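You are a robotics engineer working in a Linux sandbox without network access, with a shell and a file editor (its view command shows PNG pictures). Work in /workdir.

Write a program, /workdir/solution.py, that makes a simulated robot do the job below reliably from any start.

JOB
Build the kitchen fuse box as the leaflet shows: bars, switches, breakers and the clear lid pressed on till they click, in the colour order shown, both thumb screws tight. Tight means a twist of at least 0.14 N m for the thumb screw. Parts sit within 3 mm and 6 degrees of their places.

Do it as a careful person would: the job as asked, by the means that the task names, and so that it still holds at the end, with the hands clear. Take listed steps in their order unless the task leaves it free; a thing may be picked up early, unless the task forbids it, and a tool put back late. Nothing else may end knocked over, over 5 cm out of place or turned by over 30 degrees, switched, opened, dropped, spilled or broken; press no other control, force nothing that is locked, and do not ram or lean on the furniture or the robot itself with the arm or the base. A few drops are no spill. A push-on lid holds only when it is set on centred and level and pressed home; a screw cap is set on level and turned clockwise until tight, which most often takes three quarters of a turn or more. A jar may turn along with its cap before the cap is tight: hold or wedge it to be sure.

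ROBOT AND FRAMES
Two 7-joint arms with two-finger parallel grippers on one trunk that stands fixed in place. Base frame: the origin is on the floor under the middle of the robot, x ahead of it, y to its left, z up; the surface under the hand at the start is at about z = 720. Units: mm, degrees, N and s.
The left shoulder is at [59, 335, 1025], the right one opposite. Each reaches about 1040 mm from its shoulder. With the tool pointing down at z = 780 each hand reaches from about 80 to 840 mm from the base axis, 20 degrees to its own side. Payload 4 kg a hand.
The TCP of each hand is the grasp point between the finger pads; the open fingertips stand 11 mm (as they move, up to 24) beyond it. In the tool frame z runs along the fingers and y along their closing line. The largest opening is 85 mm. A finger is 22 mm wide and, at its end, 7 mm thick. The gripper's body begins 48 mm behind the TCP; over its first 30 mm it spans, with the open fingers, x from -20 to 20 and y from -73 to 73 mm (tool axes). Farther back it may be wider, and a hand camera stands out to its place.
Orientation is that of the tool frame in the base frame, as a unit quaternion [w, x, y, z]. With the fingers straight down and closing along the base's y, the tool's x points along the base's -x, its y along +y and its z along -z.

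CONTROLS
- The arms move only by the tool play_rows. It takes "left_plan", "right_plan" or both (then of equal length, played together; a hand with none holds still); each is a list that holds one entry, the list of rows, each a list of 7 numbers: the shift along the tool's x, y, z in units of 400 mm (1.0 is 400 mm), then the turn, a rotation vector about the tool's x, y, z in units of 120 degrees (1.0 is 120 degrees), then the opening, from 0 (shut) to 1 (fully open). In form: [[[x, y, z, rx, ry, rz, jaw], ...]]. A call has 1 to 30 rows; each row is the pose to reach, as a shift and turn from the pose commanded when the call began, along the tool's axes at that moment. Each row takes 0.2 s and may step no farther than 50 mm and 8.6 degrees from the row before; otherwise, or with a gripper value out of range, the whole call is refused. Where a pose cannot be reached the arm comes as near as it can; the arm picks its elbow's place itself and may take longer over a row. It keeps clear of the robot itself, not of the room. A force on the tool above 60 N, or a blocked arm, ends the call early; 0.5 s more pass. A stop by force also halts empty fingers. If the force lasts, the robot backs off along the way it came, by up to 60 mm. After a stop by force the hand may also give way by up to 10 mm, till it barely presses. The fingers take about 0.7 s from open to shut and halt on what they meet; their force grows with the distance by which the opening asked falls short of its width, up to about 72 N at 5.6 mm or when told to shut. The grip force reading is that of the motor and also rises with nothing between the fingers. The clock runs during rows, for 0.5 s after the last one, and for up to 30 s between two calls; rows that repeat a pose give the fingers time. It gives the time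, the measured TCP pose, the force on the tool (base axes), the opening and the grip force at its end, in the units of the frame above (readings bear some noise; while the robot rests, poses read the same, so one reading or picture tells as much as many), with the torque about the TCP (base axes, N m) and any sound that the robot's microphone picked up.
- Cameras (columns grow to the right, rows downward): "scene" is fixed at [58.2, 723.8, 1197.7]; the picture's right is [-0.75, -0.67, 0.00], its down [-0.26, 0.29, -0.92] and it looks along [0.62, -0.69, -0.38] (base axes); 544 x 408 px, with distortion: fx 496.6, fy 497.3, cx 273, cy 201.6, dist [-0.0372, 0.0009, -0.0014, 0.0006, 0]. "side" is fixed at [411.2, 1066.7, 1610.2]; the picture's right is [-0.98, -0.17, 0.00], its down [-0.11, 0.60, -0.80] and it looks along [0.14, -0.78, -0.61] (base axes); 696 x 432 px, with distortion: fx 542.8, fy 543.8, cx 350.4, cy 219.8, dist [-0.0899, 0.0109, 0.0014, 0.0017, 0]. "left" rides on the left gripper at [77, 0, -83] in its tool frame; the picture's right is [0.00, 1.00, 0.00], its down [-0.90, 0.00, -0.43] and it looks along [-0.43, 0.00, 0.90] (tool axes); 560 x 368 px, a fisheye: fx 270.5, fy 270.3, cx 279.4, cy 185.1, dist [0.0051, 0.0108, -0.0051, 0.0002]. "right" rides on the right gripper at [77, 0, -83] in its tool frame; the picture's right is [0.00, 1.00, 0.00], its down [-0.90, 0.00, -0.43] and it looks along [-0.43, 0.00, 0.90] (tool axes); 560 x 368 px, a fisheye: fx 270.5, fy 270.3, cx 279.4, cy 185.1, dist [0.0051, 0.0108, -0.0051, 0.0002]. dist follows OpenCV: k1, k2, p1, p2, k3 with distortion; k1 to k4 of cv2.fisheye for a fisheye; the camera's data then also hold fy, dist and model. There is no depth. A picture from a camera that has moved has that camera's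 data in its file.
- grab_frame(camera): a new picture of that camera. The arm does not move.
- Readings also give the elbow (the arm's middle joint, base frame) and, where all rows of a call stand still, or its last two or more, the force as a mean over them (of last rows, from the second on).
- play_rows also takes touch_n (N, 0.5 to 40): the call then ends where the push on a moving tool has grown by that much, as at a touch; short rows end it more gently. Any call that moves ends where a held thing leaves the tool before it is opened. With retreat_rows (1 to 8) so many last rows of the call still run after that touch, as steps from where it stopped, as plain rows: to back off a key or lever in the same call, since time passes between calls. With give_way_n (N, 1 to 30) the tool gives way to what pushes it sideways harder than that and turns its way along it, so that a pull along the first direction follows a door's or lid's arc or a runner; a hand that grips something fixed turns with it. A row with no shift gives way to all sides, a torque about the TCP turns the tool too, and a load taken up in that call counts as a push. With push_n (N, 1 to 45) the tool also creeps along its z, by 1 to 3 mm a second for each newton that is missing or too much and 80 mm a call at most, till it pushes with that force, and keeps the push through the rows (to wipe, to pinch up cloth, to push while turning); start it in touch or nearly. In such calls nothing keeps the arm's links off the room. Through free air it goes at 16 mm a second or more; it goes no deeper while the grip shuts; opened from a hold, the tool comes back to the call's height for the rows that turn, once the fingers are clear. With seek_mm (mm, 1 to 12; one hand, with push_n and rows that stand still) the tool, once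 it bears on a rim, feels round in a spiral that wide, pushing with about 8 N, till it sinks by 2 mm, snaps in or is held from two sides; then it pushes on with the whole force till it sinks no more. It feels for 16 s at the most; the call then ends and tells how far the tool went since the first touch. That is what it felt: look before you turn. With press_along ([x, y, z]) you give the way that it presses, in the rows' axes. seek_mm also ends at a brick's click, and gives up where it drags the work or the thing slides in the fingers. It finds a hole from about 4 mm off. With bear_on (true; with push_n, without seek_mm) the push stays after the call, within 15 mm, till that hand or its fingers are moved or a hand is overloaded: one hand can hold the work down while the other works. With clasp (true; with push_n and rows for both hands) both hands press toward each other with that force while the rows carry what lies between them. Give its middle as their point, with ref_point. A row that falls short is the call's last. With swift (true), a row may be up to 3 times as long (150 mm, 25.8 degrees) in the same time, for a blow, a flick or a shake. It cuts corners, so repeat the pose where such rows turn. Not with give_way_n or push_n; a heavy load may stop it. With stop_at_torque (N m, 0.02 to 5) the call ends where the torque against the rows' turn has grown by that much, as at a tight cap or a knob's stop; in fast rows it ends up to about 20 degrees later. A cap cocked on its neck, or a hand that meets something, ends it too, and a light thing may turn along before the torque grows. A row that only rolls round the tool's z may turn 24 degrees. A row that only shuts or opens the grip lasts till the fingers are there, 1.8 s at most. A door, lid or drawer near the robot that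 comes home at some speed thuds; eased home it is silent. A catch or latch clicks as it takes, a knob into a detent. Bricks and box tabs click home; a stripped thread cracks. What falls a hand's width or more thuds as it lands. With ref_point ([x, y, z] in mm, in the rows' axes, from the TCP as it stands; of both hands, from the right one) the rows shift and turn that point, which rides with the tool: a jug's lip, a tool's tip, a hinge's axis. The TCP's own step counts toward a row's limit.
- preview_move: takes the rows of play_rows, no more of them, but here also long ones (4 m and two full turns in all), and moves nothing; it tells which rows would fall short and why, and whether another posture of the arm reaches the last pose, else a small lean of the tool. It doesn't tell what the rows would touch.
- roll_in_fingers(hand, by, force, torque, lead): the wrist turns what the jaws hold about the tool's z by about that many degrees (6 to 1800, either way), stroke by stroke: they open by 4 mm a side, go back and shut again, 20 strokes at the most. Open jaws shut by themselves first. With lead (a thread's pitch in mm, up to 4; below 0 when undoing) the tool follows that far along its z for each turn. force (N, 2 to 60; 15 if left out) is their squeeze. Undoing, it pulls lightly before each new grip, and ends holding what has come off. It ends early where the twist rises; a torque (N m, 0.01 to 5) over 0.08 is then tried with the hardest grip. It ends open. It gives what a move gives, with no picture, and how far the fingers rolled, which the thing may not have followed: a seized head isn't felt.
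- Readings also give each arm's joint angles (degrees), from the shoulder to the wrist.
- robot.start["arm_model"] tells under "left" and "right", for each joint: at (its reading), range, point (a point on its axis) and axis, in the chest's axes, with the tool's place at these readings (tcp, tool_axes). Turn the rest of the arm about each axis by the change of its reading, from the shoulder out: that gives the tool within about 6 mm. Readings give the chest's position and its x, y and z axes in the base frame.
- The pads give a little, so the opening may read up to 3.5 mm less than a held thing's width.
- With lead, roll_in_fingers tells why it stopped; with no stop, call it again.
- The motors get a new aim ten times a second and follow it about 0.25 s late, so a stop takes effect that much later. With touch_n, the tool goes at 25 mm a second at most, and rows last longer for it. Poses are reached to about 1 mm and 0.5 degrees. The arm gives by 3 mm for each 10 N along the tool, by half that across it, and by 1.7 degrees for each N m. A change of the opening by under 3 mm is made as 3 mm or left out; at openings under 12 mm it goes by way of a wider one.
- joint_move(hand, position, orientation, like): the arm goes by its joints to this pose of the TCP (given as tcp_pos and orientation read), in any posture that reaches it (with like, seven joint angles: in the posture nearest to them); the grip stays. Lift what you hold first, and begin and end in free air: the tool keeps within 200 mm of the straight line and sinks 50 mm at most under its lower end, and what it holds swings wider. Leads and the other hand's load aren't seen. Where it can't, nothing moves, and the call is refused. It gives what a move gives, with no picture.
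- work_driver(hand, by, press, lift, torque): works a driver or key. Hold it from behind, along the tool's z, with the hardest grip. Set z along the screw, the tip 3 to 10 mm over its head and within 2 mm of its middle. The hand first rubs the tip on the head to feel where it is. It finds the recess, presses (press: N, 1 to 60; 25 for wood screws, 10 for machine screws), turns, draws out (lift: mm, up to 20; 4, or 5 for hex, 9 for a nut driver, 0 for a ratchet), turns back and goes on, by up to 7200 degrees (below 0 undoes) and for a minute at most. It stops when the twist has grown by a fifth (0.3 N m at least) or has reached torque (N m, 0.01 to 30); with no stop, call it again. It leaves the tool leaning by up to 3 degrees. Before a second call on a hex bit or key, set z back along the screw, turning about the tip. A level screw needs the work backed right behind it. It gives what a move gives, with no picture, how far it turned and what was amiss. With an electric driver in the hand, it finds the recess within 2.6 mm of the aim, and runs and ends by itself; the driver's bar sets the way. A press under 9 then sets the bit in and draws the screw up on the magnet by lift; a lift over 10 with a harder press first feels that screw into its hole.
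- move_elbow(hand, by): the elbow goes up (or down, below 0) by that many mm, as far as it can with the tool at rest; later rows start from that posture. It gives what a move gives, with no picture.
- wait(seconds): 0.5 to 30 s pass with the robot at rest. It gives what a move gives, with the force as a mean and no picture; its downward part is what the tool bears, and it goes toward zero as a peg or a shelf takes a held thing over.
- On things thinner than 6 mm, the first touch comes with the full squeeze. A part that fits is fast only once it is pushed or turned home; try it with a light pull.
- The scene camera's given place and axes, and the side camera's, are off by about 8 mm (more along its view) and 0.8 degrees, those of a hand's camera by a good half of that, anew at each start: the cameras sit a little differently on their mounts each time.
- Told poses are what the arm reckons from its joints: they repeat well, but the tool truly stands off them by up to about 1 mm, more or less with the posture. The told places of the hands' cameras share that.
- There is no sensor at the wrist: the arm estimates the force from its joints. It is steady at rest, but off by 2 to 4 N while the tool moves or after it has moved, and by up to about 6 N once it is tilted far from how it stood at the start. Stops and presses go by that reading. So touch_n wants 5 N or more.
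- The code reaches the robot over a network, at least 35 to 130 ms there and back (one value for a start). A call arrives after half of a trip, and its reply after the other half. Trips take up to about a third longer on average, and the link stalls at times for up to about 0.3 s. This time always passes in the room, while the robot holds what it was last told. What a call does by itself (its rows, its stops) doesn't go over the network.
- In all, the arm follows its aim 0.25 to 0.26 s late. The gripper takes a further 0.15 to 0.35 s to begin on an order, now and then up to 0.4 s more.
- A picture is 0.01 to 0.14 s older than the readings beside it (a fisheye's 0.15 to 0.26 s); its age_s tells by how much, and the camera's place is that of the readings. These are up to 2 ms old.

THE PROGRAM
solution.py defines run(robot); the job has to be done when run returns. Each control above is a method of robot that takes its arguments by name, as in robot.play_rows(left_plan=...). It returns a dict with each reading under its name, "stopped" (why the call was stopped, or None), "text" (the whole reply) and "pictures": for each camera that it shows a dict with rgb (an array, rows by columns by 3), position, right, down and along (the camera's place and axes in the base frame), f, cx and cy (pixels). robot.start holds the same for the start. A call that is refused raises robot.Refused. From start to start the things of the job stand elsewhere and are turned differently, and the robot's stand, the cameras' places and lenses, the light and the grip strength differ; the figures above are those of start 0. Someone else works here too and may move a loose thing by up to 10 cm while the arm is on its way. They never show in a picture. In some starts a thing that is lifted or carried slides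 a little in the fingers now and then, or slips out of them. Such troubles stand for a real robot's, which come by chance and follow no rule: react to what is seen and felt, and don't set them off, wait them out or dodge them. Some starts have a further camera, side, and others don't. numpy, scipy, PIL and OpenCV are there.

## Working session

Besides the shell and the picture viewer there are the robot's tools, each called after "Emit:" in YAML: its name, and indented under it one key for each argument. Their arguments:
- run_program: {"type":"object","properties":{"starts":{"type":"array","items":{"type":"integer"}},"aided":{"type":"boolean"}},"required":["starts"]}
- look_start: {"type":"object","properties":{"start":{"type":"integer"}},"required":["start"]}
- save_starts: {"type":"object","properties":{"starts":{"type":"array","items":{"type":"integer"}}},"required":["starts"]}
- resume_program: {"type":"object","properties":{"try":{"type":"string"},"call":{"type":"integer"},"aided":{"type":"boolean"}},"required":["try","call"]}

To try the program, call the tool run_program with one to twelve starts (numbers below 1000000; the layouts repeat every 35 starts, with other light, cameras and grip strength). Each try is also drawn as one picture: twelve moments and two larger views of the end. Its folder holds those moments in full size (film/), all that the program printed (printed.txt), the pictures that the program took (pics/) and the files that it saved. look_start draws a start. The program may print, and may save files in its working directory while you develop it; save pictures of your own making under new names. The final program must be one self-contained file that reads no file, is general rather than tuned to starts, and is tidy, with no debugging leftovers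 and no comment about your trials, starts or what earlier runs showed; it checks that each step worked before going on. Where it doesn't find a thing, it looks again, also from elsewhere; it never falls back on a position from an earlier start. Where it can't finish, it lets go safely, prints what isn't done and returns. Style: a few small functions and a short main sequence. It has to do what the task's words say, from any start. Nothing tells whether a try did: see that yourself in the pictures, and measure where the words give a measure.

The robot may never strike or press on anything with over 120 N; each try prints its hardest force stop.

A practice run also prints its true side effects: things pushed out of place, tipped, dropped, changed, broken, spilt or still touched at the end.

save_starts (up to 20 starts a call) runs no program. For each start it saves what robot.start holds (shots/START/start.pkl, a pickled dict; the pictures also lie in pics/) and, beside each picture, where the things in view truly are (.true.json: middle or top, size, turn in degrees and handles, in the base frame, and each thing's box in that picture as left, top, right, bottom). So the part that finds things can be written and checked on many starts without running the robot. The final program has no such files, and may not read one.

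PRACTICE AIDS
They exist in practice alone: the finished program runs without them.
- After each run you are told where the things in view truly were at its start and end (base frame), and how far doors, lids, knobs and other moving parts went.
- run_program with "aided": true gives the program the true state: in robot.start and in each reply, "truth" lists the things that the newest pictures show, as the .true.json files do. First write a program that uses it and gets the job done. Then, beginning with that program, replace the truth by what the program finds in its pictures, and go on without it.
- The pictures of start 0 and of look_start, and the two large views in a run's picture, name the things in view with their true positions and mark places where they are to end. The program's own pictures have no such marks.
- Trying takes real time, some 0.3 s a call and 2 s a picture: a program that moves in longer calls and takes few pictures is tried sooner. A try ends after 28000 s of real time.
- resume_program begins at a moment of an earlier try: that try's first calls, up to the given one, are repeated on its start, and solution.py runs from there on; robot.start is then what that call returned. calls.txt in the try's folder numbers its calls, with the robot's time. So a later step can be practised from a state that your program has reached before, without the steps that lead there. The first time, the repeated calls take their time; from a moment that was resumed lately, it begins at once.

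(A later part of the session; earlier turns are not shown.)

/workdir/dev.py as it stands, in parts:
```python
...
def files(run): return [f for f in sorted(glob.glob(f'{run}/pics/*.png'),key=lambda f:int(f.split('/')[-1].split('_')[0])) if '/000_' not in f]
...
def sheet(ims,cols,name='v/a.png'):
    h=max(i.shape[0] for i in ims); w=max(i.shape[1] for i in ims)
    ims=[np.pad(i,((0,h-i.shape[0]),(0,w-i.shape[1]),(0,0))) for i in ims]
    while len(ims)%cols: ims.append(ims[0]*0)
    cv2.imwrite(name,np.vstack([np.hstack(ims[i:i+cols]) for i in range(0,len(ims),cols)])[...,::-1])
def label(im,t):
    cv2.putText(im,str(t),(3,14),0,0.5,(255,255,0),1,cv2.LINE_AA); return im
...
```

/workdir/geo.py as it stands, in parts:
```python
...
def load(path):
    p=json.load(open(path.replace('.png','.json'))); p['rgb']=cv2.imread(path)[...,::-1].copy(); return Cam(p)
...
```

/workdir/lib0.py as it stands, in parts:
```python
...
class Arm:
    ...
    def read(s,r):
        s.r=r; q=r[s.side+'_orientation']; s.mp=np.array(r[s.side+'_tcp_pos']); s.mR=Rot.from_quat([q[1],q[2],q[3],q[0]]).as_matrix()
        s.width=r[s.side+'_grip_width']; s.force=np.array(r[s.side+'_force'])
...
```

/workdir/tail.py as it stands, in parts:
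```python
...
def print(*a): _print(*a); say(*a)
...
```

```bash
cd /workdir && cat src/l_*.py; echo ------; cat tail.py; echo -----; cat rl.py; echo -----; cat mk.sh lg.sh ed.py; echo ----; cat dev.py; echo ----; cat mock.py
```

```text
# ---------------------------------------------------------------- the job

def next_hop(bench, part):
    """Which part to move next for this one's sake, and how: itself, or one that is or will be in the way."""
    box, room = bench.base.pose, bench.room(part)
    others = sorted((other for other in bench.loose() if other is not part and other.pose is not None), key=lambda other: norm(other.middle - part.middle))
    for other in others if part.shape is COVER else ():
        x, y, _ = carry(inv(box), other.middle[None])[0]
        if x > BASE.high[0] and abs(y) < BASE.high[1] + 40 and (hop := hop_aside(bench.room(other, margins=TIGHT), other, box[:3, 3])):
            return other, hop
    seats = [shift(0, 0, height) @ box @ part.seat for height in part.releases]
    if hop := hop_towards(room, part, part.shape is GROMMET and part.tumbled and room.rests(part, [Z]) or seats):
        return part, hop
    near = [] if room.reaches(part) else [other for other in others if norm(other.middle - part.middle) < 170]
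    for count, other in enumerate(near, 1):
        if bench.room(part, *near[:count]).reaches(part) and (hop := hop_aside(bench.room(other), other, part.middle)):
            return other, hop
    if hop := hop_aside(bench.room(part, margins=TIGHT), part, part.middle):
        return part, hop
    part.lose('cannot be grasped')


def advance(bench, part):
    """Takes the next step towards fitting a part."""
    for arm in bench.arms:
        if arm.load:
            return set_aside(bench, arm)
    if not part.sure:
        return bench.search(part)
    seat = bench.base.pose @ part.seat
    distance, angle = part.offset(seat)
    if angle < 6 and (distance < 5 and part.clicked if part.snaps or part.shape is SCREW else distance < 3):
        part.fitted = True
        return part.place(part.pose if part.shape is COVER else seat)
    if part.shape is SCREW and distance < part.entry and angle < 15:
        return tighten(bench, part)
    if part.shape is GROMMET and part.tumbled and abs(part.pose[2, 2]) > 0.9:
        return tell_way_up(bench, part)
    mover, hop = next_hop(bench, part)
    if not mover.sure:
        return bench.search(mover)
    pick(bench, mover, hop)
    (insert if norm((hop.target - seat)[:2, 3]) < 1 else put_down)(bench, hop.arm, hop.target)


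def attempt(robot, step, *arguments):
    """Takes a step; what goes wrong is told, and left to the next step to put right."""
    try:
        step(*arguments)
    except (Trouble, robot.Refused) as trouble:
        print(f'Trouble: {trouble}')


def run(robot):
    bench = Bench(robot)
    for _ in range(2):
        if bench.base.pose is None:
            attempt(robot, bench.survey)
    for part in bench.parts if bench.base.pose is not None else ():
        for _ in range(20):
            if not part.fitted:
                attempt(robot, advance, bench, part)
        if not part.fitted:
            break
    for arm in bench.arms:
        if arm.load:
            attempt(robot, set_aside, bench, arm)
        attempt(robot, bench.park, arm)
    print('Not done: ' + ', '.join(part.name for part in bench.loose()) if bench.loose() else 'The fuse box is built.')
------


# ================= development tail (never part of the final program)
import pickle, time, os, traceback
np.set_printoptions(precision=1, suppress=True, linewidth=220)
OPT = {}
#OPTS
class Logged:
    def __init__(s, robot):
        s.robot=robot; s.start=robot.start; s.Refused=robot.Refused; s.log=[]; s.n=0; s.t=0; s.pics=0; s.truth={}
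    def __getattr__(s, name):
        f=getattr(s.robot,name)
        def call(**kw):
            s.n+=1; r=f(**kw); s.t=r.get('t',s.t); s.last=r
            for t in r.get('truth',()) if name=='grab_frame' else (): pass
            s.log.append((s.n,name,kw,{k:v for k,v in r.items() if k!='pictures'}))
            e=' | '.join(l for l in r['text'].split('\n') if l.strip() and not l.startswith(('t:','left_','right_','chest','left joints allow','right joints allow','taken','stops so far')))
            if name!='grab_frame':
                side='left' if 'left_plan' in kw or kw.get('hand')=='left' else 'right'
                if e or name=='joint_move' or 'push_n' in kw or 'stop_at_torque' in kw:
                    say('   .',name[:5],{k:v for k,v in kw.items() if k in('push_n','touch_n')},np.array(r[side+'_tcp_pos']),'F',np.array(r[side+'_force']),'M',r[side+'_ft_torque'],e.split('; the commanded')[0].replace('the force on the tool changed by as much as was asked','touch')[:170])
            else: s.pics+=1
            return r
        return call
LOG=[]; DATA=[]; R=None; T0=time.time()
def say(*a):
    line=f'[{R.n} t{R.t:.0f} r{time.time()-T0:.0f}] '+' '.join(map(str,a)); LOG.append(line)
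    with open('dev.txt','a') as f: f.write(line+'\n')
def vdat(v): return dict(n=getattr(v,'n',None),error=v.mount.error.copy(),white=v.mount.white.copy(),opening=v.opening,told=v.told)
def wrap(owner,name,before=None,after=None):
    f=owner[name] if isinstance(owner,dict) else getattr(owner,name)
    def g(*a,**k):
        c=before(*a,**k) if before else None; r=f(*a,**k)
        if after: after(c,r,*a,**k)
        return r
    if isinstance(owner,dict): owner[name]=g
    else: setattr(owner,name,g)
G=globals(); lean=lambda T:round(float(np.degrees(np.arccos(np.clip(-T[2,2],-1,1)))))
def pz(p): return 'None' if p.pose is None else f'{p.middle} up{p.pose[2,:3]} yaw{np.degrees(np.arctan2(p.pose[1,1],p.pose[0,1])):.0f}'
def true_of(p):
    ts=[t for t in R.last.get('truth',()) if 'centre' in t]
    if not ts or p.pose is None: return ''
    t=min(ts,key=lambda t:norm(np.array(t['centre'])-p.middle)); return f"TRUE {t['name']} {np.array(t['centre'])-p.middle} yaw{t.get('yaw')} tilt{t.get('tilt')}"
def snap(b): return dict(parts=[(p.pose,p.sure,p.clicked,p.fitted,p.tumbled) for p in b.parts],box=b.base.pose,scenery=[(t.name,[(x.mid,x.half) for x in t.shape.blocks],t.pose) for t in b.scenery],arms=[dict(error=a.mount.error,white=a.mount.white,bias=a.bias,held=a.held,grip=a.grip,jaw=a.jaw,load=b.parts.index(a.load) if a.load else None) for a in b.arms])
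def restore(b,s):
    for p,(pose,p.sure,p.clicked,p.fitted,p.tumbled) in zip(b.parts,s['parts']):
        if pose is not None: p.place(pose)
    b.mat.place(s['box']); b.base.place(s['box'])
    b.scenery=[Thing(n,LEAFLET if n=='leaflet' else Shape([Block('',*zip(m-h,m+h)) for m,h in bl],0),pose) for n,bl,pose in s['scenery']]
    for a,d in zip(b.arms,s['arms']):
        a.mount.error,a.mount.white,a.held,a.grip,a.jaw=d['error'],d['white'],d['held'],d['grip'],d['jaw']; a.load=None if d['load'] is None else b.parts[d['load']]
LASTFIT=[]
wrap(G,'fit',after=lambda c,r,*a,**k:LASTFIT.append(r[1]))
def _look(c,r,a): r.n=R.n; DATA.append(('look',R.n,a.side,vdat(r),R.last.get('truth')))
wrap(Arm,'look',after=_look)
def _adv(b,p): DATA.append(('state',R.n,b.parts.index(p),snap(b))); pickle.dump((R.log,DATA),open('log.pkl','wb'))
wrap(G,'advance',before=_adv,after=lambda c,r,b,p:p.fitted and say('FITTED',p.name))
wrap(G,'next_hop',after=lambda c,r,b,p:say('HOP',r[0].name,pz(r[0]),r[1].arm.side,f'w{r[1].width:.0f} lean {lean(r[1].start@r[1].grasp)}>{lean(r[1].target@r[1].grasp)} cost {r[1].cost:.1f} to',middle_of(r[0].shape,r[1].target)[:3,3],'up',r[1].target[2,:3]))
wrap(G,'calibrate',after=lambda c,r,v,b:say('calibrated',untwist(r[0]),round(r[1],2),[(untwist(m.error),m.white) for m in {x.mount for x in v}]))
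wrap(G,'find_box',after=lambda c,r,v:say('box',untwist(r[0]),round(r[1],2)))
wrap(Bench,'take_stock',after=lambda c,r,b,v:say('stock',r,[(t.name,t.middle) for t in b.scenery],''.join(f"\n      {p.name} {pz(p)} {getattr(p,'mark',0):.2f}" for p in b.loose())))
wrap(Bench,'search',before=lambda b,p:(say('search',p.name,pz(p)),DATA.append(('search',R.n,b.parts.index(p),snap(b)))),after=lambda c,r,b,p:say('  found',pz(p),f"{getattr(p,'mark',0):.2f}",true_of(p)))
def _s0(b,p,v,g,s): DATA.append(('sight',v.n,b.parts.index(p),snap(b),g,s)); return middle_of(p.shape,g[0])
wrap(Bench,'sight',before=_s0,after=lambda c,r,b,p,v,g,s:say('  sight',p.name,apart(middle_of(p.shape,p.pose),c),np.round(r,2).tolist(),true_of(p)))
def _b0(b,v,*h): LASTFIT.clear(); DATA.append(('box',v.n,snap(b))); return b.base.pose
wrap(Bench,'box_in',before=_b0,after=lambda c,r,b,v,*h:say('  box',np.round(apart(r,c),2).tolist(),np.round(LASTFIT,2).tolist()))
def _l0(a): LASTFIT.clear(); return a.held
def _l1(c,r,a):
    DATA.append(('load',r.n,a.load.name,c,a.held,a.grip)); p=Thing('',a.load.shape,r.tool@a.held); m=shift(a.load.shape.centre)
    say('  load',apart(a.held@m,c@m),f'{LASTFIT[0]:.2f} w{a.width} g{r.tool[2,:3]*-1}',true_of(p))
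wrap(G,'look_at_load',before=_l0,after=_l1)
wrap(G,'lower',after=lambda c,r,a,*x,**k:r>1 and say('  lower short',round(r,1)))
wrap(G,'feel_in',after=lambda c,r,a,tool,rel:(say('  in at',apart(a.pose,tool),'release',round(rel,1)),setattr(a,'aimed',tool)))
wrap(G,'press_home',after=lambda c,r,a:say('  pressed',apart(a.pose,a.aimed),a.load.clicked))
wrap(G,'tell_way_up',after=lambda c,r,b,p:(say('  way up',pz(p),true_of(p)),DATA.append(('wayup',R.n,p.pose))))
wrap(G,'check',after=lambda c,r,b,a,p:say('  check',np.round(p.offset(b.base.pose@p.seat),1)))
wrap(G,'fly',after=lambda c,r,a,*x:OPT.get('fly') and say('  fly',a.side,a.pose[:3,3],a.joints.round()))
_print=print
def print(*a): _print(*a); say(*a)
_run=run
def run(robot):
    global R
    R=Logged(robot)
    if 'resume' in OPT:
        log,data=pickle.load(open(f"/workdir/runs/{OPT['resume'][0]}/log.pkl",'rb')); first=pickle.load(open(f"/workdir/runs/{OPT['resume'][0]}/start.pkl",'rb'))
        now=dict(first); now.update({k:v for k,v in robot.wait(seconds=.5).items() if k!='pictures'}); now['pictures']={k:robot.grab_frame(camera=k)['pictures'][k] for k in('left','right')}; R.start=now
        state=[d for d in data if d[0]=='state' and d[1]==OPT['resume'][1]][-1][3]; Bench.survey=lambda b:restore(b,state)
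    pickle.dump({k:v for k,v in R.start.items() if k!='pictures'},open('start.pkl','wb'))
    if 'only' in OPT:
        adv=G['advance']
        def advance(b,p):
            if b.parts.index(p) in OPT['only']: return adv(b,p)
            p.fitted=True
        G['advance']=advance
    if 'patience' in OPT:
        adv2=G['advance']; fails=collections.Counter()
        def advance2(b,p):
            if fails[p]>=OPT['patience'] and not any(a.load for a in b.arms): say('GIVING UP',p.name); p.fitted=True; return
            try: adv2(b,p)
            except Trouble: fails[p]+=1; raise
        G['advance']=advance2
    try: _run(R)
    except Exception: print(traceback.format_exc())
    finally: pickle.dump((R.log,DATA),open('log.pkl','wb')); _print('calls',R.n,'pics',R.pics,'t',R.t,'real',round(time.time()-T0),'cpu',round(time.process_time()))
-----
exec(open('/workdir/dev.py').read())
SH={'grommet':GROMMET,'thumb screw':SCREW,'cover':COVER,'clear lid':LID,'busbar':BUSBAR,'blue bar':bar_shape('blue'),'green bar':bar_shape('green'),**{k:module_shape(*v) for k,v in KIND.items()}}
NAMES=['grommet']*3+['blue bar','green bar','busbar']+[r[0] for r in RAIL]+['cover','thumb screw','thumb screw','clear lid']
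class Run:
    def __init__(s,name):
        s.dir=glob.glob(f'/workdir/runs/{name}')[0]; s.log,s.data=pickle.load(open(s.dir+'/log.pkl','rb')); s.looks={d[1]:d for d in s.data if d[0]=='look'}
    def of(s,tag): return [d for d in s.data if d[0]==tag]
    def view(s,n):
        _,_,side,d,truth=s.looks[n]; m=Mount(); m.error,m.white=d['error'],d['white']; v=loadv(files(s.dir)[sorted(s.looks).index(n)-len(s.looks)],m,d['opening']); assert np.abs(v.told-d['told']).max()<.3; v.truth=truth; v.n=n; v.side=side; return v
def state_things(st,but=()):
    loads=[a['load'] for a in st['arms']]
    return [(BASE,st['box'])]+[(SH[NAMES[i]],p[0]) for i,p in enumerate(st['parts']) if p[0] is not None and i not in but and i not in loads]
-----
#!/bin/bash
# mk.sh 'OPT.update(...)' -> solution.py with dev tail ; mk.sh final -> plain
cd /workdir
if [ "$1" = final ]; then cat src/*.py > solution.py; else (cat src/*.py; sed "s|^#OPTS|$1|" tail.py) > solution.py; fi
python3 -c "import ast;ast.parse(open('/workdir/solution.py').read())" && wc -l solution.py
#!/bin/bash
grep -v "  fly \|\. joint" runs/$1/dev.txt | sed 's/ r[0-9]*\]/]/; s/stopped in row [0-9]* ([a-z]* hand): //; s/  */ /g' | cut -c1-${2:-190}
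def sub(p,a,b):
    import glob; p=glob.glob(f'/workdir/src/{p}_*.py')[0] if len(p)==1 else p
    s=open(p).read(); assert s.count(a)==1,(p,a,s.count(a)); open(p,'w').write(s.replace(a,b))
def between(p,a,b,new):
    import glob; p=glob.glob(f'/workdir/src/{p}_*.py')[0] if len(p)==1 else p
    s=open(p).read(); i=s.index(a); j=s.index(b,i) if b else len(s); open(p,'w').write(s[:i]+new+s[j:])
----
import glob,json,pickle,sys,time
import numpy as np, cv2
def source(): return ''.join(open(f).read() for f in sorted(glob.glob('/workdir/src/*.py')))
exec(compile(source(),'all_src','exec'),globals())
open('/workdir/v/all_src.py','w').write(source())
def files(run): return [f for f in sorted(glob.glob(f'{run}/pics/*.png'),key=lambda f:int(f.split('/')[-1].split('_')[0])) if '/000_' not in f]
def loadv(f,mount=None,opening=85.2):
    p=json.load(open(f.replace('.png','.json'))); p['rgb']=cv2.imread(f)[...,::-1].copy()
    v=View(p,mount or Mount(),opening); v.name=f; return v
def rundir(s): return glob.glob(f'/workdir/runs/00[6-9]_start{s}')[0]
def truth(s):
    th={}
    for f in glob.glob(f'/workdir/shots/{s}/pics/*.true.json'):
        for t in json.load(open(f))['things']: th[(t['name'],tuple(t['centre']))]=t
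    return list(th.values())
def y0of(s): return [t for t in truth(s) if t['name']=='busbar'][0]['centre'][1]-20
def survey(s,cal=True):
    M={k:Mount() for k in('left','right')}
    if cal:
        for k,e in pickle.load(open('/workdir/v/mounts.pkl','rb'))[s].items(): M[k].error=e
    return [loadv(f,M['left' if 'left' in f else 'right']) for f in files(rundir(s))],M
def overlay(v,items,others=(),crop=None,scale=3,size=None,dots=True,pad=8):
    pts=[]
    for k,(s,T) in enumerate(items):
        keep=seen_edges(v,s,T,[i for j,i in enumerate(items) if j!=k]+list(others))
        P=carry(T,s.edge[keep]); A=s.edge_along[keep]@T[:3,:3].T
        pts.append(np.stack([v.project(P-.5*A),v.project(P+.5*A)],1))
    pts=np.vstack(pts)
    if crop is None:
        q=pts.reshape(-1,2) if len(pts) else np.array([[0,0],[560,368]])
        crop=(*np.maximum(q.min(0)-pad,0).astype(int),*np.minimum(q.max(0)+pad,[560,368]).astype(int))
    x0,y0,x1,y1=crop
    if size: scale=min(size[0]/(x1-x0),size[1]/(y1-y0))
    M=np.array([[scale,0,(0.5-x0)*scale-.5],[0,scale,(0.5-y0)*scale-.5]])
    im=cv2.warpAffine(v.rgb.clip(0,255).astype(np.uint8),M,size or (int((x1-x0)*scale),int((y1-y0)*scale)),flags=cv2.INTER_CUBIC)
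    if dots:
        for a,b in pts@M[:,:2].T+M[:,2]: cv2.line(im,tuple((a*16).astype(int)),tuple((b*16).astype(int)),(255,0,255),1,cv2.LINE_AA,4)
    return im
def sheet(ims,cols,name='v/a.png'):
    h=max(i.shape[0] for i in ims); w=max(i.shape[1] for i in ims)
    ims=[np.pad(i,((0,h-i.shape[0]),(0,w-i.shape[1]),(0,0))) for i in ims]
    while len(ims)%cols: ims.append(ims[0]*0)
    cv2.imwrite(name,np.vstack([np.hstack(ims[i:i+cols]) for i in range(0,len(ims),cols)])[...,::-1])
def label(im,t):
    cv2.putText(im,str(t),(3,14),0,0.5,(255,255,0),1,cv2.LINE_AA); return im
np.set_printoptions(precision=2,suppress=True,linewidth=160)
KIND={'main switch':('red',2),'earth leakage switch':('yellow',2),'purple breaker':('purple',1),'blue breaker':('blue',1),'black breaker':('dark',1),'orange breaker':('orange',1),'green breaker':('green',1),'blank module':('grey',1)}
def ortho(vs,xr,yr,z,res=1.,grid=0,origin=(0,0)):
    u,w=np.meshgrid(np.arange(yr[1],yr[0],-res),np.arange(xr[1],xr[0],-res)); P=np.stack([w+origin[0],u+origin[1],0*u+z],-1)
    best=np.full(u.shape,1e9); out=np.zeros(u.shape+(3,),np.uint8)
    for v in vs:
        px=v.project(P); ok=v.inside(px)&(px[...,1]<232)|v.inside(px)&(np.abs(px[...,0]-280)<60)&(px[...,1]<300); d=norm(P-v.pose[:3,3])+1e4*~ok; m=d<best
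        out[m]=cv2.remap(v.rgb,px.astype(np.float32),None,cv2.INTER_CUBIC).clip(0,255)[m]; best=np.minimum(best,d)
    if grid:
        for y in range(int(np.ceil(yr[0]/grid))*grid,yr[1],grid):
            c=int((yr[1]-y)/res); out[::4,c%out.shape[1]]=(255,0,255); cv2.putText(out,str(y),(c+2,12),0,.4,(255,255,0),1)
        for x in range(int(np.ceil(xr[0]/grid))*grid,xr[1],grid):
            c=int((xr[1]-x)/res); out[c%out.shape[0],::4]=(255,0,255); cv2.putText(out,str(x),(2,c-2),0,.4,(255,255,0),1)
    return out
----
exec(open('/workdir/dev.py').read())
class Refused(Exception): pass
class Mock:
    Refused=Refused
    def __init__(s,k):
        s.start=pickle.load(open(f'shots/{k}/start.pkl','rb')); s.r=dict(s.start); s.t=0; s.n=0; s.thing=0; s.kin={d:Kinematics(s.start,d) for d in('left','right')}; s.pose={}; s.swings=0; s.strokes=0
        for d in s.kin:
            T=shift(s.r[d+'_tcp_pos']); T[:3,:3]=Rotation.from_quat(np.roll(s.r[d+'_orientation'],-1)).as_matrix(); s.pose[d]=T
    def put(s,d,T,like=None):
        s.pose[d]=T; s.r[d+'_tcp_pos']=T[:3,3].tolist(); s.r[d+'_orientation']=np.roll(Rotation.from_matrix(T[:3,:3]).as_quat(),1).tolist()
        J=s.kin[d].postures(T)[0]; old=np.array(s.r[d+'_joint angles'] if like is None else like); j=J[np.abs(J-old).sum(1).argmin()]; s.r[d+'_joint angles']=j
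        if like is None and np.abs(j-old).max()>90: print('   joint jump',old.round(),j.round())
        if norm(s.kin[d].line(T))>736: print('   span',norm(s.kin[d].line(T)))
    def play_rows(s,**kw):
        d='left' if 'left_plan' in kw else 'right'; rows=np.array(kw[d+'_plan'][0]); s.n+=1; assert len(rows)<=30
        P=np.r_[[s.pose[d]],s.pose[d]@twist(rows[:,:6]*np.repeat([400,120],3))]; st=apart(P[1:],P[:-1])
        assert norm(st[:,:3]).max()<50 and norm(st[:,3:]).max()<8.6,st
        for T in P[1:]: s.put(d,T)
        w=max(rows[-1,6]*85,s.thing if d==s.side else 0); s.t+=.6+np.maximum(.2,norm(st[:,:3])/25*('touch_n' in kw)).sum()+.8*(len(rows)==1 and w!=s.r[d+'_grip_width']); s.r[d+'_grip_width']=w
        s.r['text']='heard: snap' if 'push_n' in kw else ''; s.r['stopped']=None
        if 'stop_at_torque' in kw:
            s.strokes+=1
            if s.strokes%23 in(0,22): s.put(d,P[1],s.r[d+'_joint angles']); s.r['stopped']='torque'
        return dict(s.r)
    side='left'
    def joint_move(s,hand,position,orientation,like):
        T=shift(position); T[:3,:3]=Rotation.from_quat(np.roll(orientation,-1)).as_matrix(); s.put(hand,T,like); s.t+=2.5; s.swings+=1; s.r['text']=''; return dict(s.r)
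    def grab_frame(s,camera):
        p=dict(s.start['pictures'][camera]); C=s.pose[camera]@CAMERA; p.update(position=C[:3,3],right=C[:3,0],down=C[:3,1],along=C[:3,2]); s.pics=getattr(s,'pics',0)+1; return dict(pictures={camera:p})
def survey_(b):
    box,poses=pickle.load(open(f'v/det{K}.pkl','rb')); box=shift(box[0,3],box[1,3],732); list(b.overview((0,0,0))); [list(b.peer(a,box[:3,3],270,CALIBRATION)) for a in b.arms[::-1]]; print('survey',M.t,M.swings)
    b.mat.place(box); b.base.place(box); b.scenery=[Thing('leaflet',LEAFLET,poses[-2]),Thing('s',SURROUNDINGS,box)]
    for p,pose in zip(b.parts,poses): p.place(laid_flat(p.shape,pose)); p.sure=pose[2,2]>.9
Bench.survey=survey_
def search_(b,p):
    arm=min(b.arms,key=lambda arm:norm(arm.kinematics.shoulder-p.middle)); list(b.peer(arm,p.middle,185,ALL_ROUND)); p.sure=True
Bench.search=search_
Bench.sight=lambda b,p,v,g,s:p.place(g[0]) if p.shape is not SCREW or len(g)==1 or M.strokes%23==0 and M.fresh else p.place(g[1])
Bench.box_in=lambda b,v,*h:b.base.pose
look_at_load=lambda a:a.look()
_pick=pick; _t=tighten
def pick(b,p,h): M.thing,M.side,M.fresh=h.width,h.arm.side,False; print('  hop',p.name,h.arm.side,round(M.t),M.swings) if V else 0; _pick(b,p,h)
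def tighten(b,p):
    M.fresh=True; M.thing=19.8; tr=b.travel
    def travel(a,*g): M.side=a.side; tr(a,*g)
    b.travel=travel; _t(b,p); del b.travel
V=len(sys.argv)==2
for K in map(int,sys.argv[1:]):
    M=Mock(K); t=time.time(); run(M); print(K,'sim',round(M.t),'calls',M.n,'pics',M.pics,'swings',M.swings,'cpu',round(time.time()-t),flush=True)
```

```bash
cd /workdir && ls runs/018_start1 runs/018_start1/film; grep -n -i "busbar" runs/018_start1/dev.txt | head; ./lg.sh 018_start1 200 | sed -n '/HOP busbar/,/GIVING UP/p' | head -90; ls v | head -80
```

```text
runs/018_start1:
calls.txt
dev.txt
film
film.png
log.pkl
pics
printed.txt
solution.py
start.pkl

runs/018_start1/film:
00_0s.png
01_62s.png
02_115s.png
03_190s.png
04_336s.png
05_525s.png
06_800s.png
07_987s.png
08_1214s.png
09_1495s.png
10_1841s.png
11_2204s.png
20:      busbar [592.  129.2 742.8] up[-0. -0.  1.] yaw90 0.44
115:[297 t514 r804] HOP busbar [592.  129.2 742.8] up[-0. -0.  1.] yaw90 left w12 lean 0>0 cost 3.6 to [663.8 138.4 745.8] up [0. 0. 1.]
116:[301 t520 r811]   sight busbar [ 0.9  0.1 -0.4 -0.1  0.  -0.1] [0.53, 0.53] TRUE busbar [-0.9  0.7  0.6] yaw-90.0 tilt0
118:[311 t534 r832]   load [-0.2  0.2  0.1 -0.1 -0.2  0.1] 0.61 w11.9 g[-0.  0.  1.] TRUE busbar [-0.3  0.6  1.2] yaw-90.0 tilt0
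120:[315 t538 r841]   load [ 0.1  0.   0.   0.  -0.2  0. ] 0.56 w11.9 g[-0. -0.  1.] TRUE busbar [-0.7  0.4  0.9] yaw-90.0 tilt0
127:[321 t551 r878] Trouble: the busbar does not click
128:[325 t557 r892]   load [-0.1 -0.2  0.2 -0.1  0.1  0. ] 0.53 w11.9 g[-0. -0.  1.] TRUE busbar [-1.1  0.1  1.2] yaw-60.0 tilt1
129:[329 t565 r907] search busbar [ 563.1 -235.1  742.8] up[0. 0. 1.] yaw120
131:[345 t597 r945]   found [ 561.8 -234.   742.8] up[-0.  0.  1.] yaw120 0.71 TRUE busbar [ 0.2 -1.   0.2] yaw-60.0 tilt0
132:[345 t597 r946] HOP busbar [ 561.8 -234.   742.8] up[-0.  0.  1.] yaw120 left w12 lean 0>0 cost 3.3 to [663.8 138.4 745.8] up [0. 0. 1.]
[297 t514] HOP busbar [592. 129.2 742.8] up[-0. -0. 1.] yaw90 left w12 lean 0>0 cost 3.6 to [663.8 138.4 745.8] up [0. 0. 1.]
[301 t520] sight busbar [ 0.9 0.1 -0.4 -0.1 0. -0.1] [0.53, 0.53] TRUE busbar [-0.9 0.7 0.6] yaw-90.0 tilt0
[311 t534] load [-0.2 0.2 0.1 -0.1 -0.2 0.1] 0.61 w11.9 g[-0. 0. 1.] TRUE busbar [-0.3 0.6 1.2] yaw-90.0 tilt0
[311 t534] box [0.72, -1.68, -0.27, -0.01, 0.03, -0.05] [0.61, 0.61]
[315 t538] load [ 0.1 0. 0. 0. -0.2 0. ] 0.56 w11.9 g[-0. -0. 1.] TRUE busbar [-0.7 0.4 0.9] yaw-90.0 tilt0
[315 t538] box [0.79, -1.43, -0.15, -0.03, 0.08, -0.09] [0.68, 0.67]
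[317 t543] in at [ 0.1 -0.2 -0.1 -0.1 -0. -0.1] release 0.0
[318 t545] . play_ {'push_n': 25} [653.7 180.4 766.7] F [-5.4 1.5 26.1] M [0.42, 0.1, 0.12] 
[319 t547] . play_ {'push_n': 35} [654. 180.4 766.6] F [-6.9 1.8 36.6] M [0.41, 0.28, 0.08] 
[320 t549] . play_ {'push_n': 45} [653.9 180.3 766.4] F [-10. 3. 48.] M [0.32, 0.41, 0.06] 
[321 t551] . play_ {'push_n': 45} [654.1 180.3 766.4] F [-10. 3.1 48.2] M [0.28, 0.42, 0.05] 
[321 t551] Trouble: the busbar does not click
[325 t557] load [-0.1 -0.2 0.2 -0.1 0.1 0. ] 0.53 w11.9 g[-0. -0. 1.] TRUE busbar [-1.1 0.1 1.2] yaw-60.0 tilt1
[329 t565] search busbar [ 563.1 -235.1 742.8] up[0. 0. 1.] yaw120
[345 t597] found [ 561.8 -234. 742.8] up[-0. 0. 1.] yaw120 0.71 TRUE busbar [ 0.2 -1. 0.2] yaw-60.0 tilt0
[345 t597] HOP busbar [ 561.8 -234. 742.8] up[-0. 0. 1.] yaw120 left w12 lean 0>0 cost 3.3 to [663.8 138.4 745.8] up [0. 0. 1.]
[351 t610] sight busbar [ 1.2 -1.4 -0.8 -0.1 -0. -0. ] [0.66, 0.66] TRUE busbar [-1. 0.3 1. ] yaw-60.0 tilt0
[361 t625] load [-0.4 0.2 0.5 -0. -1.1 0. ] 0.56 w11.9 g[-0. -0. 1.] TRUE busbar [-1. 0.3 0.8] yaw-90.0 tilt0
[361 t625] box [-0.14, -1.65, 0.02, -0.05, 0.04, -0.03] [0.62, 0.61]
[365 t629] load [ 0. -0.1 -0.3 0.4 0. 0.1] 0.57 w11.9 g[-0. 0. 1.] TRUE busbar [-1.1 -0. 0.5] yaw-90.0 tilt1
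[365 t629] box [0.2, -1.01, -0.0, -0.04, 0.1, -0.05] [0.69, 0.69]
[367 t634] in at [ 0.1 0.4 -0.2 -0. 0. 0.2] release 0.0
[368 t636] . play_ {'push_n': 25} [653.1 180.2 766.5] F [-5.2 0.7 26.6] M [0.59, 0.16, 0.09] 
[369 t638] . play_ {'push_n': 35} [653.4 180.1 766.5] F [-6.2 1.4 37.2] M [0.35, 0.25, -0.03] 
[370 t640] . play_ {'push_n': 45} [653.6 180. 766.4] F [-9.1 2.6 47.4] M [0.4, 0.31, -0.06] 
[371 t642] . play_ {'push_n': 45} [653.7 180.1 766.4] F [-9. 1.9 48.6] M [0.41, 0.31, -0.05] 
[371 t642] Trouble: the busbar does not click
[375 t648] load [-0. -0.1 0.1 -0.1 0.3 0. ] 0.50 w11.9 g[-0. -0. 1.] TRUE busbar [-1.6 0.1 1.2] yaw-60.0 tilt1
[379 t656] GIVING UP busbar
0_left.png
0_right.png
0_scene.png
1_side.png
a.png
all_src.py
b.png
c.png
colours.pkl
d1.txt
d2.txt
det0.pkl
det1.pkl
det10.pkl
det11.pkl
det12.pkl
det13.pkl
det14.pkl
det15.pkl
det16.pkl
det17.pkl
det18.pkl
det19.pkl
det2.pkl
det20.pkl
det21.pkl
det22.pkl
det23.pkl
det24.pkl
det25.pkl
det26.pkl
det27.pkl
det28.pkl
det29.pkl
det3.pkl
det30.pkl
det31.pkl
det32.pkl
det33.pkl
det34.pkl
det4.pkl
det5.pkl
det6.pkl
det7.pkl
det9.pkl
heap0.pkl
heap1.pkl
heap10.pkl
heap11.pkl
heap12.pkl
heap13.pkl
heap14.pkl
heap15.pkl
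heap16.pkl
heap17.pkl
heap18.pkl
heap19.pkl
heap2.pkl
heap20.pkl
heap21.pkl
heap22.pkl
heap23.pkl
heap24.pkl
heap25.pkl
heap26.pkl
heap27.pkl
heap28.pkl
heap29.pkl
heap3.pkl
heap30.pkl
heap31.pkl
heap32.pkl
heap33.pkl
heap34.pkl
heap4.pkl
heap5.pkl
heap6.pkl
heap7.pkl
heap9.pkl
l1.txt
```

View /workdir/start0/pics/000_scene.png

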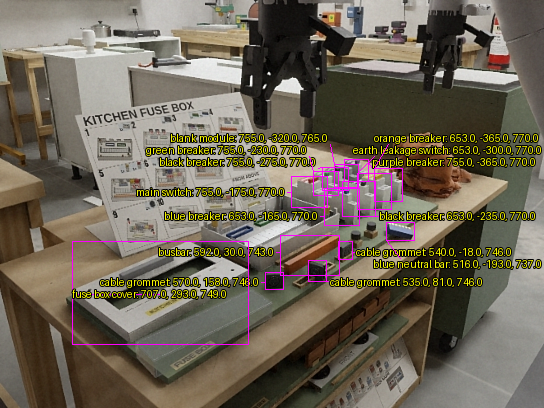

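```bash
cd /workdir && ls v | tail -n +80 | tr '\n' ' '; ls runs; for r in runs/00[1-5]*; do echo $r $(ls $r/pics | grep -c png); done
```

```text
l1.txt l2.txt m.png m11.pkl m5.pkl mounts.pkl o1.txt o2.txt p1.txt p2.txt q1.txt 002_start1
004_start0
005_start0
006_start0
006_start1
006_start2
006_start3
007_start10
007_start11
007_start12
007_start13
007_start14
007_start4
007_start5
007_start6
007_start7
007_start8
007_start9
008_start15
008_start16
008_start17
008_start18
008_start19
008_start20
008_start21
008_start22
008_start23
008_start24
009_start25
009_start26
009_start27
009_start28
009_start29
009_start30
009_start31
009_start32
009_start33
009_start34
010_start0
011_start0
012_start0
013_start1
013_start2
014_start1
015_start1
016_start1
017_start1
017_start2
018_start1
018_start2
runs/002_start1 4
runs/004_start0 10
runs/005_start0 37
```

```bash
cd /workdir && cat > t36.py <<'E'
exec(open('/workdir/dev.py').read())
# rectify the leaflet from the best pictures of run 004/005
import glob
for run in ('004_start0','005_start0'):
    fs=files('/workdir/runs/'+run)
    ims=[label(cv2.resize(cv2.imread(f)[...,::-1].copy(),(280,184)),f.split('/')[-1]) for f in fs]
    sheet(ims[:20],5,'v/a.png' if run[2]=='4' else 'v/b.png')
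E
python3 t36.py
```

```text
(no output)
```

View /workdir/v/a.png

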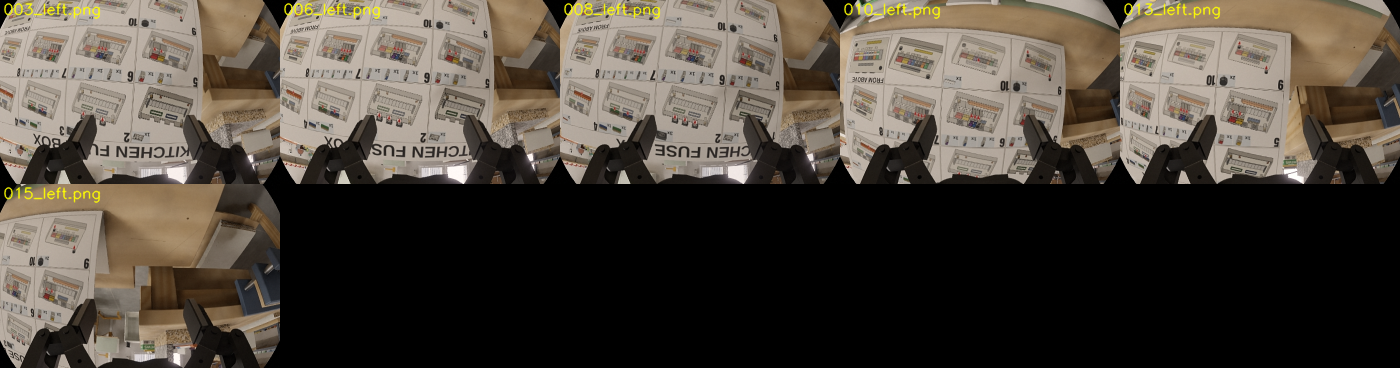

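```bash
cd /workdir && python3 - <<'E'
import cv2,numpy as np
a=cv2.imread('runs/004_start0/pics/008_left.png')[::-1,::-1]
b=cv2.imread('runs/004_start0/pics/010_left.png')[::-1,::-1]
a=cv2.resize(a[40:330,130:560],None,fx=3,fy=3,interpolation=cv2.INTER_CUBIC)
cv2.imwrite('v/a.png',a)
E
```

```text
(no output)
```

View /workdir/v/a.png

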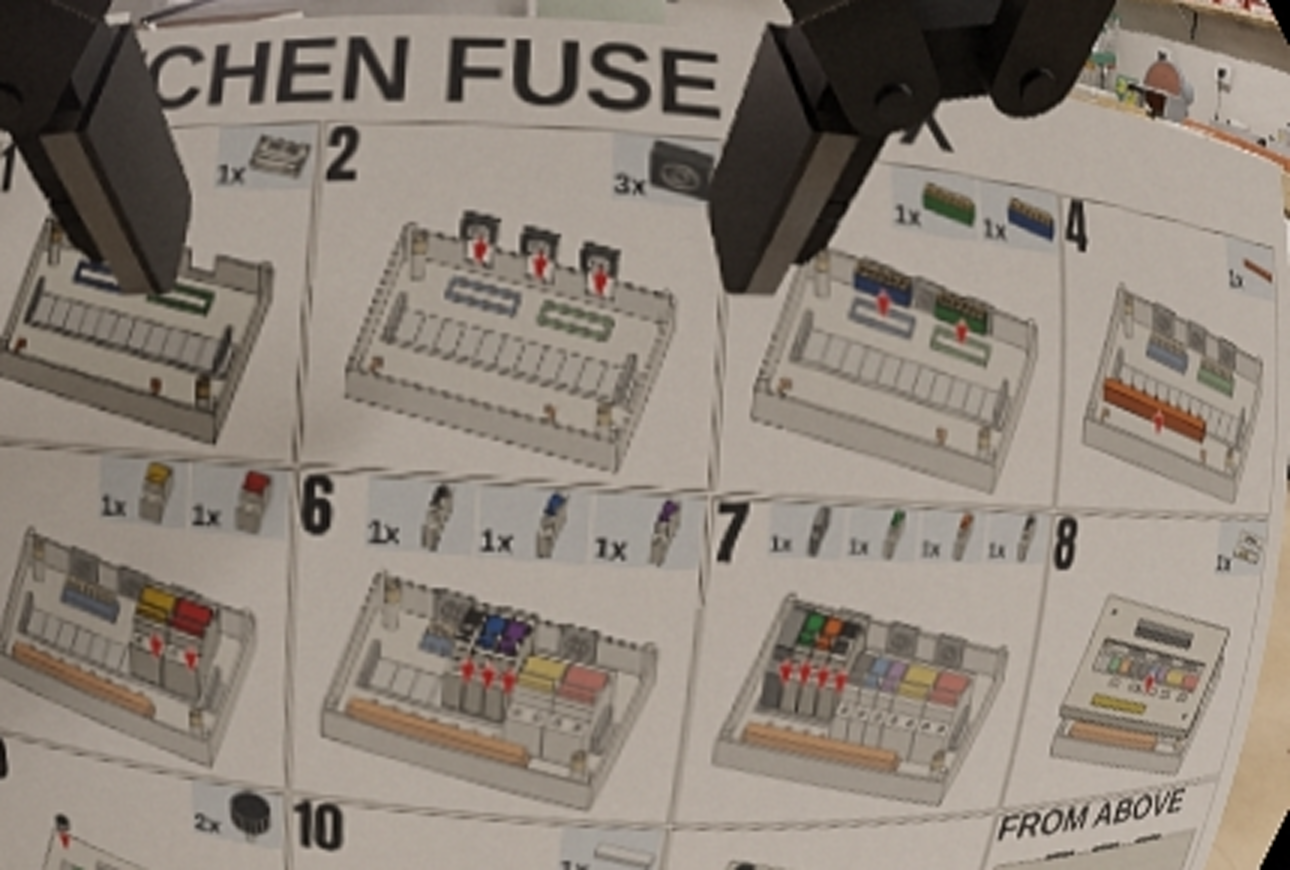

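View /workdir/runs/018_start1/film.png

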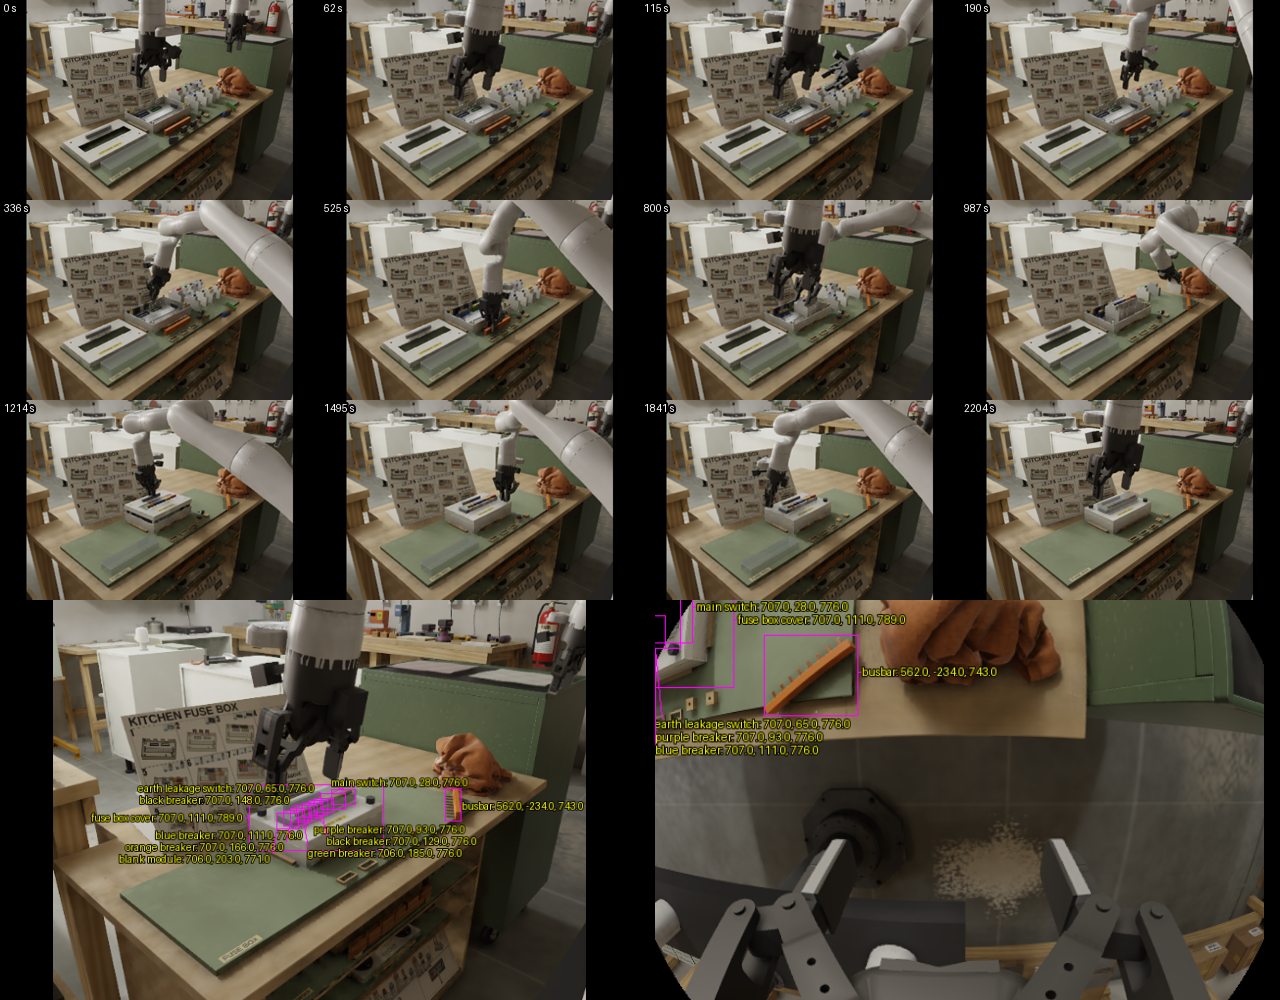

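```bash
cd /workdir && cat runs/018_start1/printed.txt | tail -20; python3 - <<'E'
import json,glob
f=glob.glob('shots/1/pics/*left*.true.json')[0]
d=json.load(open(f)); print(d.keys())
for t in d['things']: print(t)
E
./lg.sh 018_start1 200 | sed -n '/HOP blue bar/,/HOP busbar/p' | grep -i "in at\|push_n\|pressed"
```

```text
Trouble: the busbar does not click
Trouble: the busbar does not click
Trouble: the box is not to be seen
The fuse box is built.
calls 1210 pics 133 t 2203.5 real 4052 cpu 177
dict_keys(['time_s', 'things'])
{'name': 'cable grommet', 'centre': [524.0, 231.0, 746.0], 'size': [32.0, 10.0, 29.0], 'yaw': -123.0, 'tilt': 0, 'foot_top_z': [732.0, 761.0], 'box': [184, 114, 214, 139]}
{'name': 'cable grommet', 'centre': [540.0, 146.0, 746.0], 'size': [32.0, 10.0, 29.0], 'yaw': -90.0, 'tilt': 0, 'foot_top_z': [732.0, 761.0], 'box': [129, 134, 158, 149]}
{'name': 'cable grommet', 'centre': [540.0, 82.0, 746.0], 'size': [32.0, 10.0, 29.0], 'yaw': -90.0, 'tilt': 0, 'foot_top_z': [732.0, 761.0], 'box': [93, 137, 120, 151]}
{'name': 'busbar', 'centre': [592.0, 130.0, 743.0], 'size': [160.0, 32.0, 22.0], 'yaw': -90.0, 'tilt': 0, 'foot_top_z': [732.0, 754.0], 'box': [94, 160, 193, 183]}
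{'name': 'fuse box cover', 'centre': [707.0, 393.0, 749.0], 'size': [250.0, 170.0, 34.0], 'yaw': -90.0, 'tilt': 0, 'foot_top_z': [732.0, 766.0], 'box': [232, 189, 407, 282]}
{'name': 'blue neutral bar', 'centre': [503.0, -131.0, 734.0], 'size': [56.0, 14.0, 28.0], 'yaw': 86.0, 'tilt': 0, 'foot_top_z': [720.0, 748.0], 'box': [10, 123, 38, 139]}
{'name': 'green earth bar', 'centre': [519.0, -199.0, 738.0], 'size': [56.0, 14.0, 28.0], 'yaw': -170.0, 'tilt': 94, 'foot_top_z': [719.0, 757.0], 'box': [-2, 126, 14, 160]}
{'name': 'main switch', 'centre': [755.0, -75.0, 770.0], 'size': [36.0, 82.0, 77.0], 'yaw': -90.0, 'tilt': 0, 'foot_top_z': [732.0, 809.0], 'box': [49, 229, 96, 284]}
{'name': 'earth leakage switch', 'centre': [653.0, -200.0, 770.0], 'size': [36.0, 82.0, 77.0], 'yaw': -90.0, 'tilt': 0, 'foot_top_z': [732.0, 809.0], 'box': [-4, 186, 29, 233]}
{'name': 'purple breaker', 'centre': [755.0, -265.0, 770.0], 'size': [18.0, 82.0, 77.0], 'yaw': -90.0, 'tilt': 0, 'foot_top_z': [732.0, 809.0], 'box': [1, 228, 28, 268]}
{'name': 'blue breaker', 'centre': [653.0, -65.0, 770.0], 'size': [18.0, 82.0, 77.0], 'yaw': -90.0, 'tilt': 0, 'foot_top_z': [732.0, 809.0], 'box': [36, 185, 77, 240]}
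{'name': 'black breaker', 'centre': [755.0, -175.0, 770.0], 'size': [18.0, 82.0, 77.0], 'yaw': -90.0, 'tilt': 0, 'foot_top_z': [732.0, 809.0], 'box': [22, 227, 53, 274]}
{'name': 'black breaker', 'centre': [653.0, -135.0, 770.0], 'size': [18.0, 82.0, 77.0], 'yaw': -90.0, 'tilt': 0, 'foot_top_z': [732.0, 809.0], 'box': [15, 185, 46, 236]}
{'name': 'orange breaker', 'centre': [653.0, -265.0, 770.0], 'size': [18.0, 82.0, 77.0], 'yaw': -90.0, 'tilt': 0, 'foot_top_z': [732.0, 809.0], 'box': [-15, 186, 11, 230]}
{'name': 'green breaker', 'centre': [755.0, -130.0, 770.0], 'size': [18.0, 82.0, 77.0], 'yaw': -90.0, 'tilt': 0, 'foot_top_z': [732.0, 809.0], 'box': [35, 231, 66, 278]}
{'name': 'blank module', 'centre': [755.0, -220.0, 765.0], 'size': [18.0, 82.0, 67.0], 'yaw': -90.0, 'tilt': 0, 'foot_top_z': [732.0, 799.0], 'box': [13, 227, 39, 271]}
[215 t372] in at [-0.3 0. 1.6 -0.2 -0.3 -0.3] release 0.0
[216 t374] . play_ {'push_n': 25} [760.6 152.4 770.6] F [-9.5 1.3 27. ] M [0.37, 0.08, 0.07] heard: snap
[216 t374] pressed [-1. 0.3 -0.1 -0.1 -1.1 -0.2] True
[290 t505] in at [-0.2 0. 1.8 -0.1 -0.3 0. ] release 0.0
[291 t507] . play_ {'push_n': 25} [761. 68.4 768.7] F [-8.4 2.6 26.6] M [0.19, 0.02, -0.16] heard: snap
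[291 t507] pressed [-0.7 0.1 0.4 0. -1. 0. ] True
```

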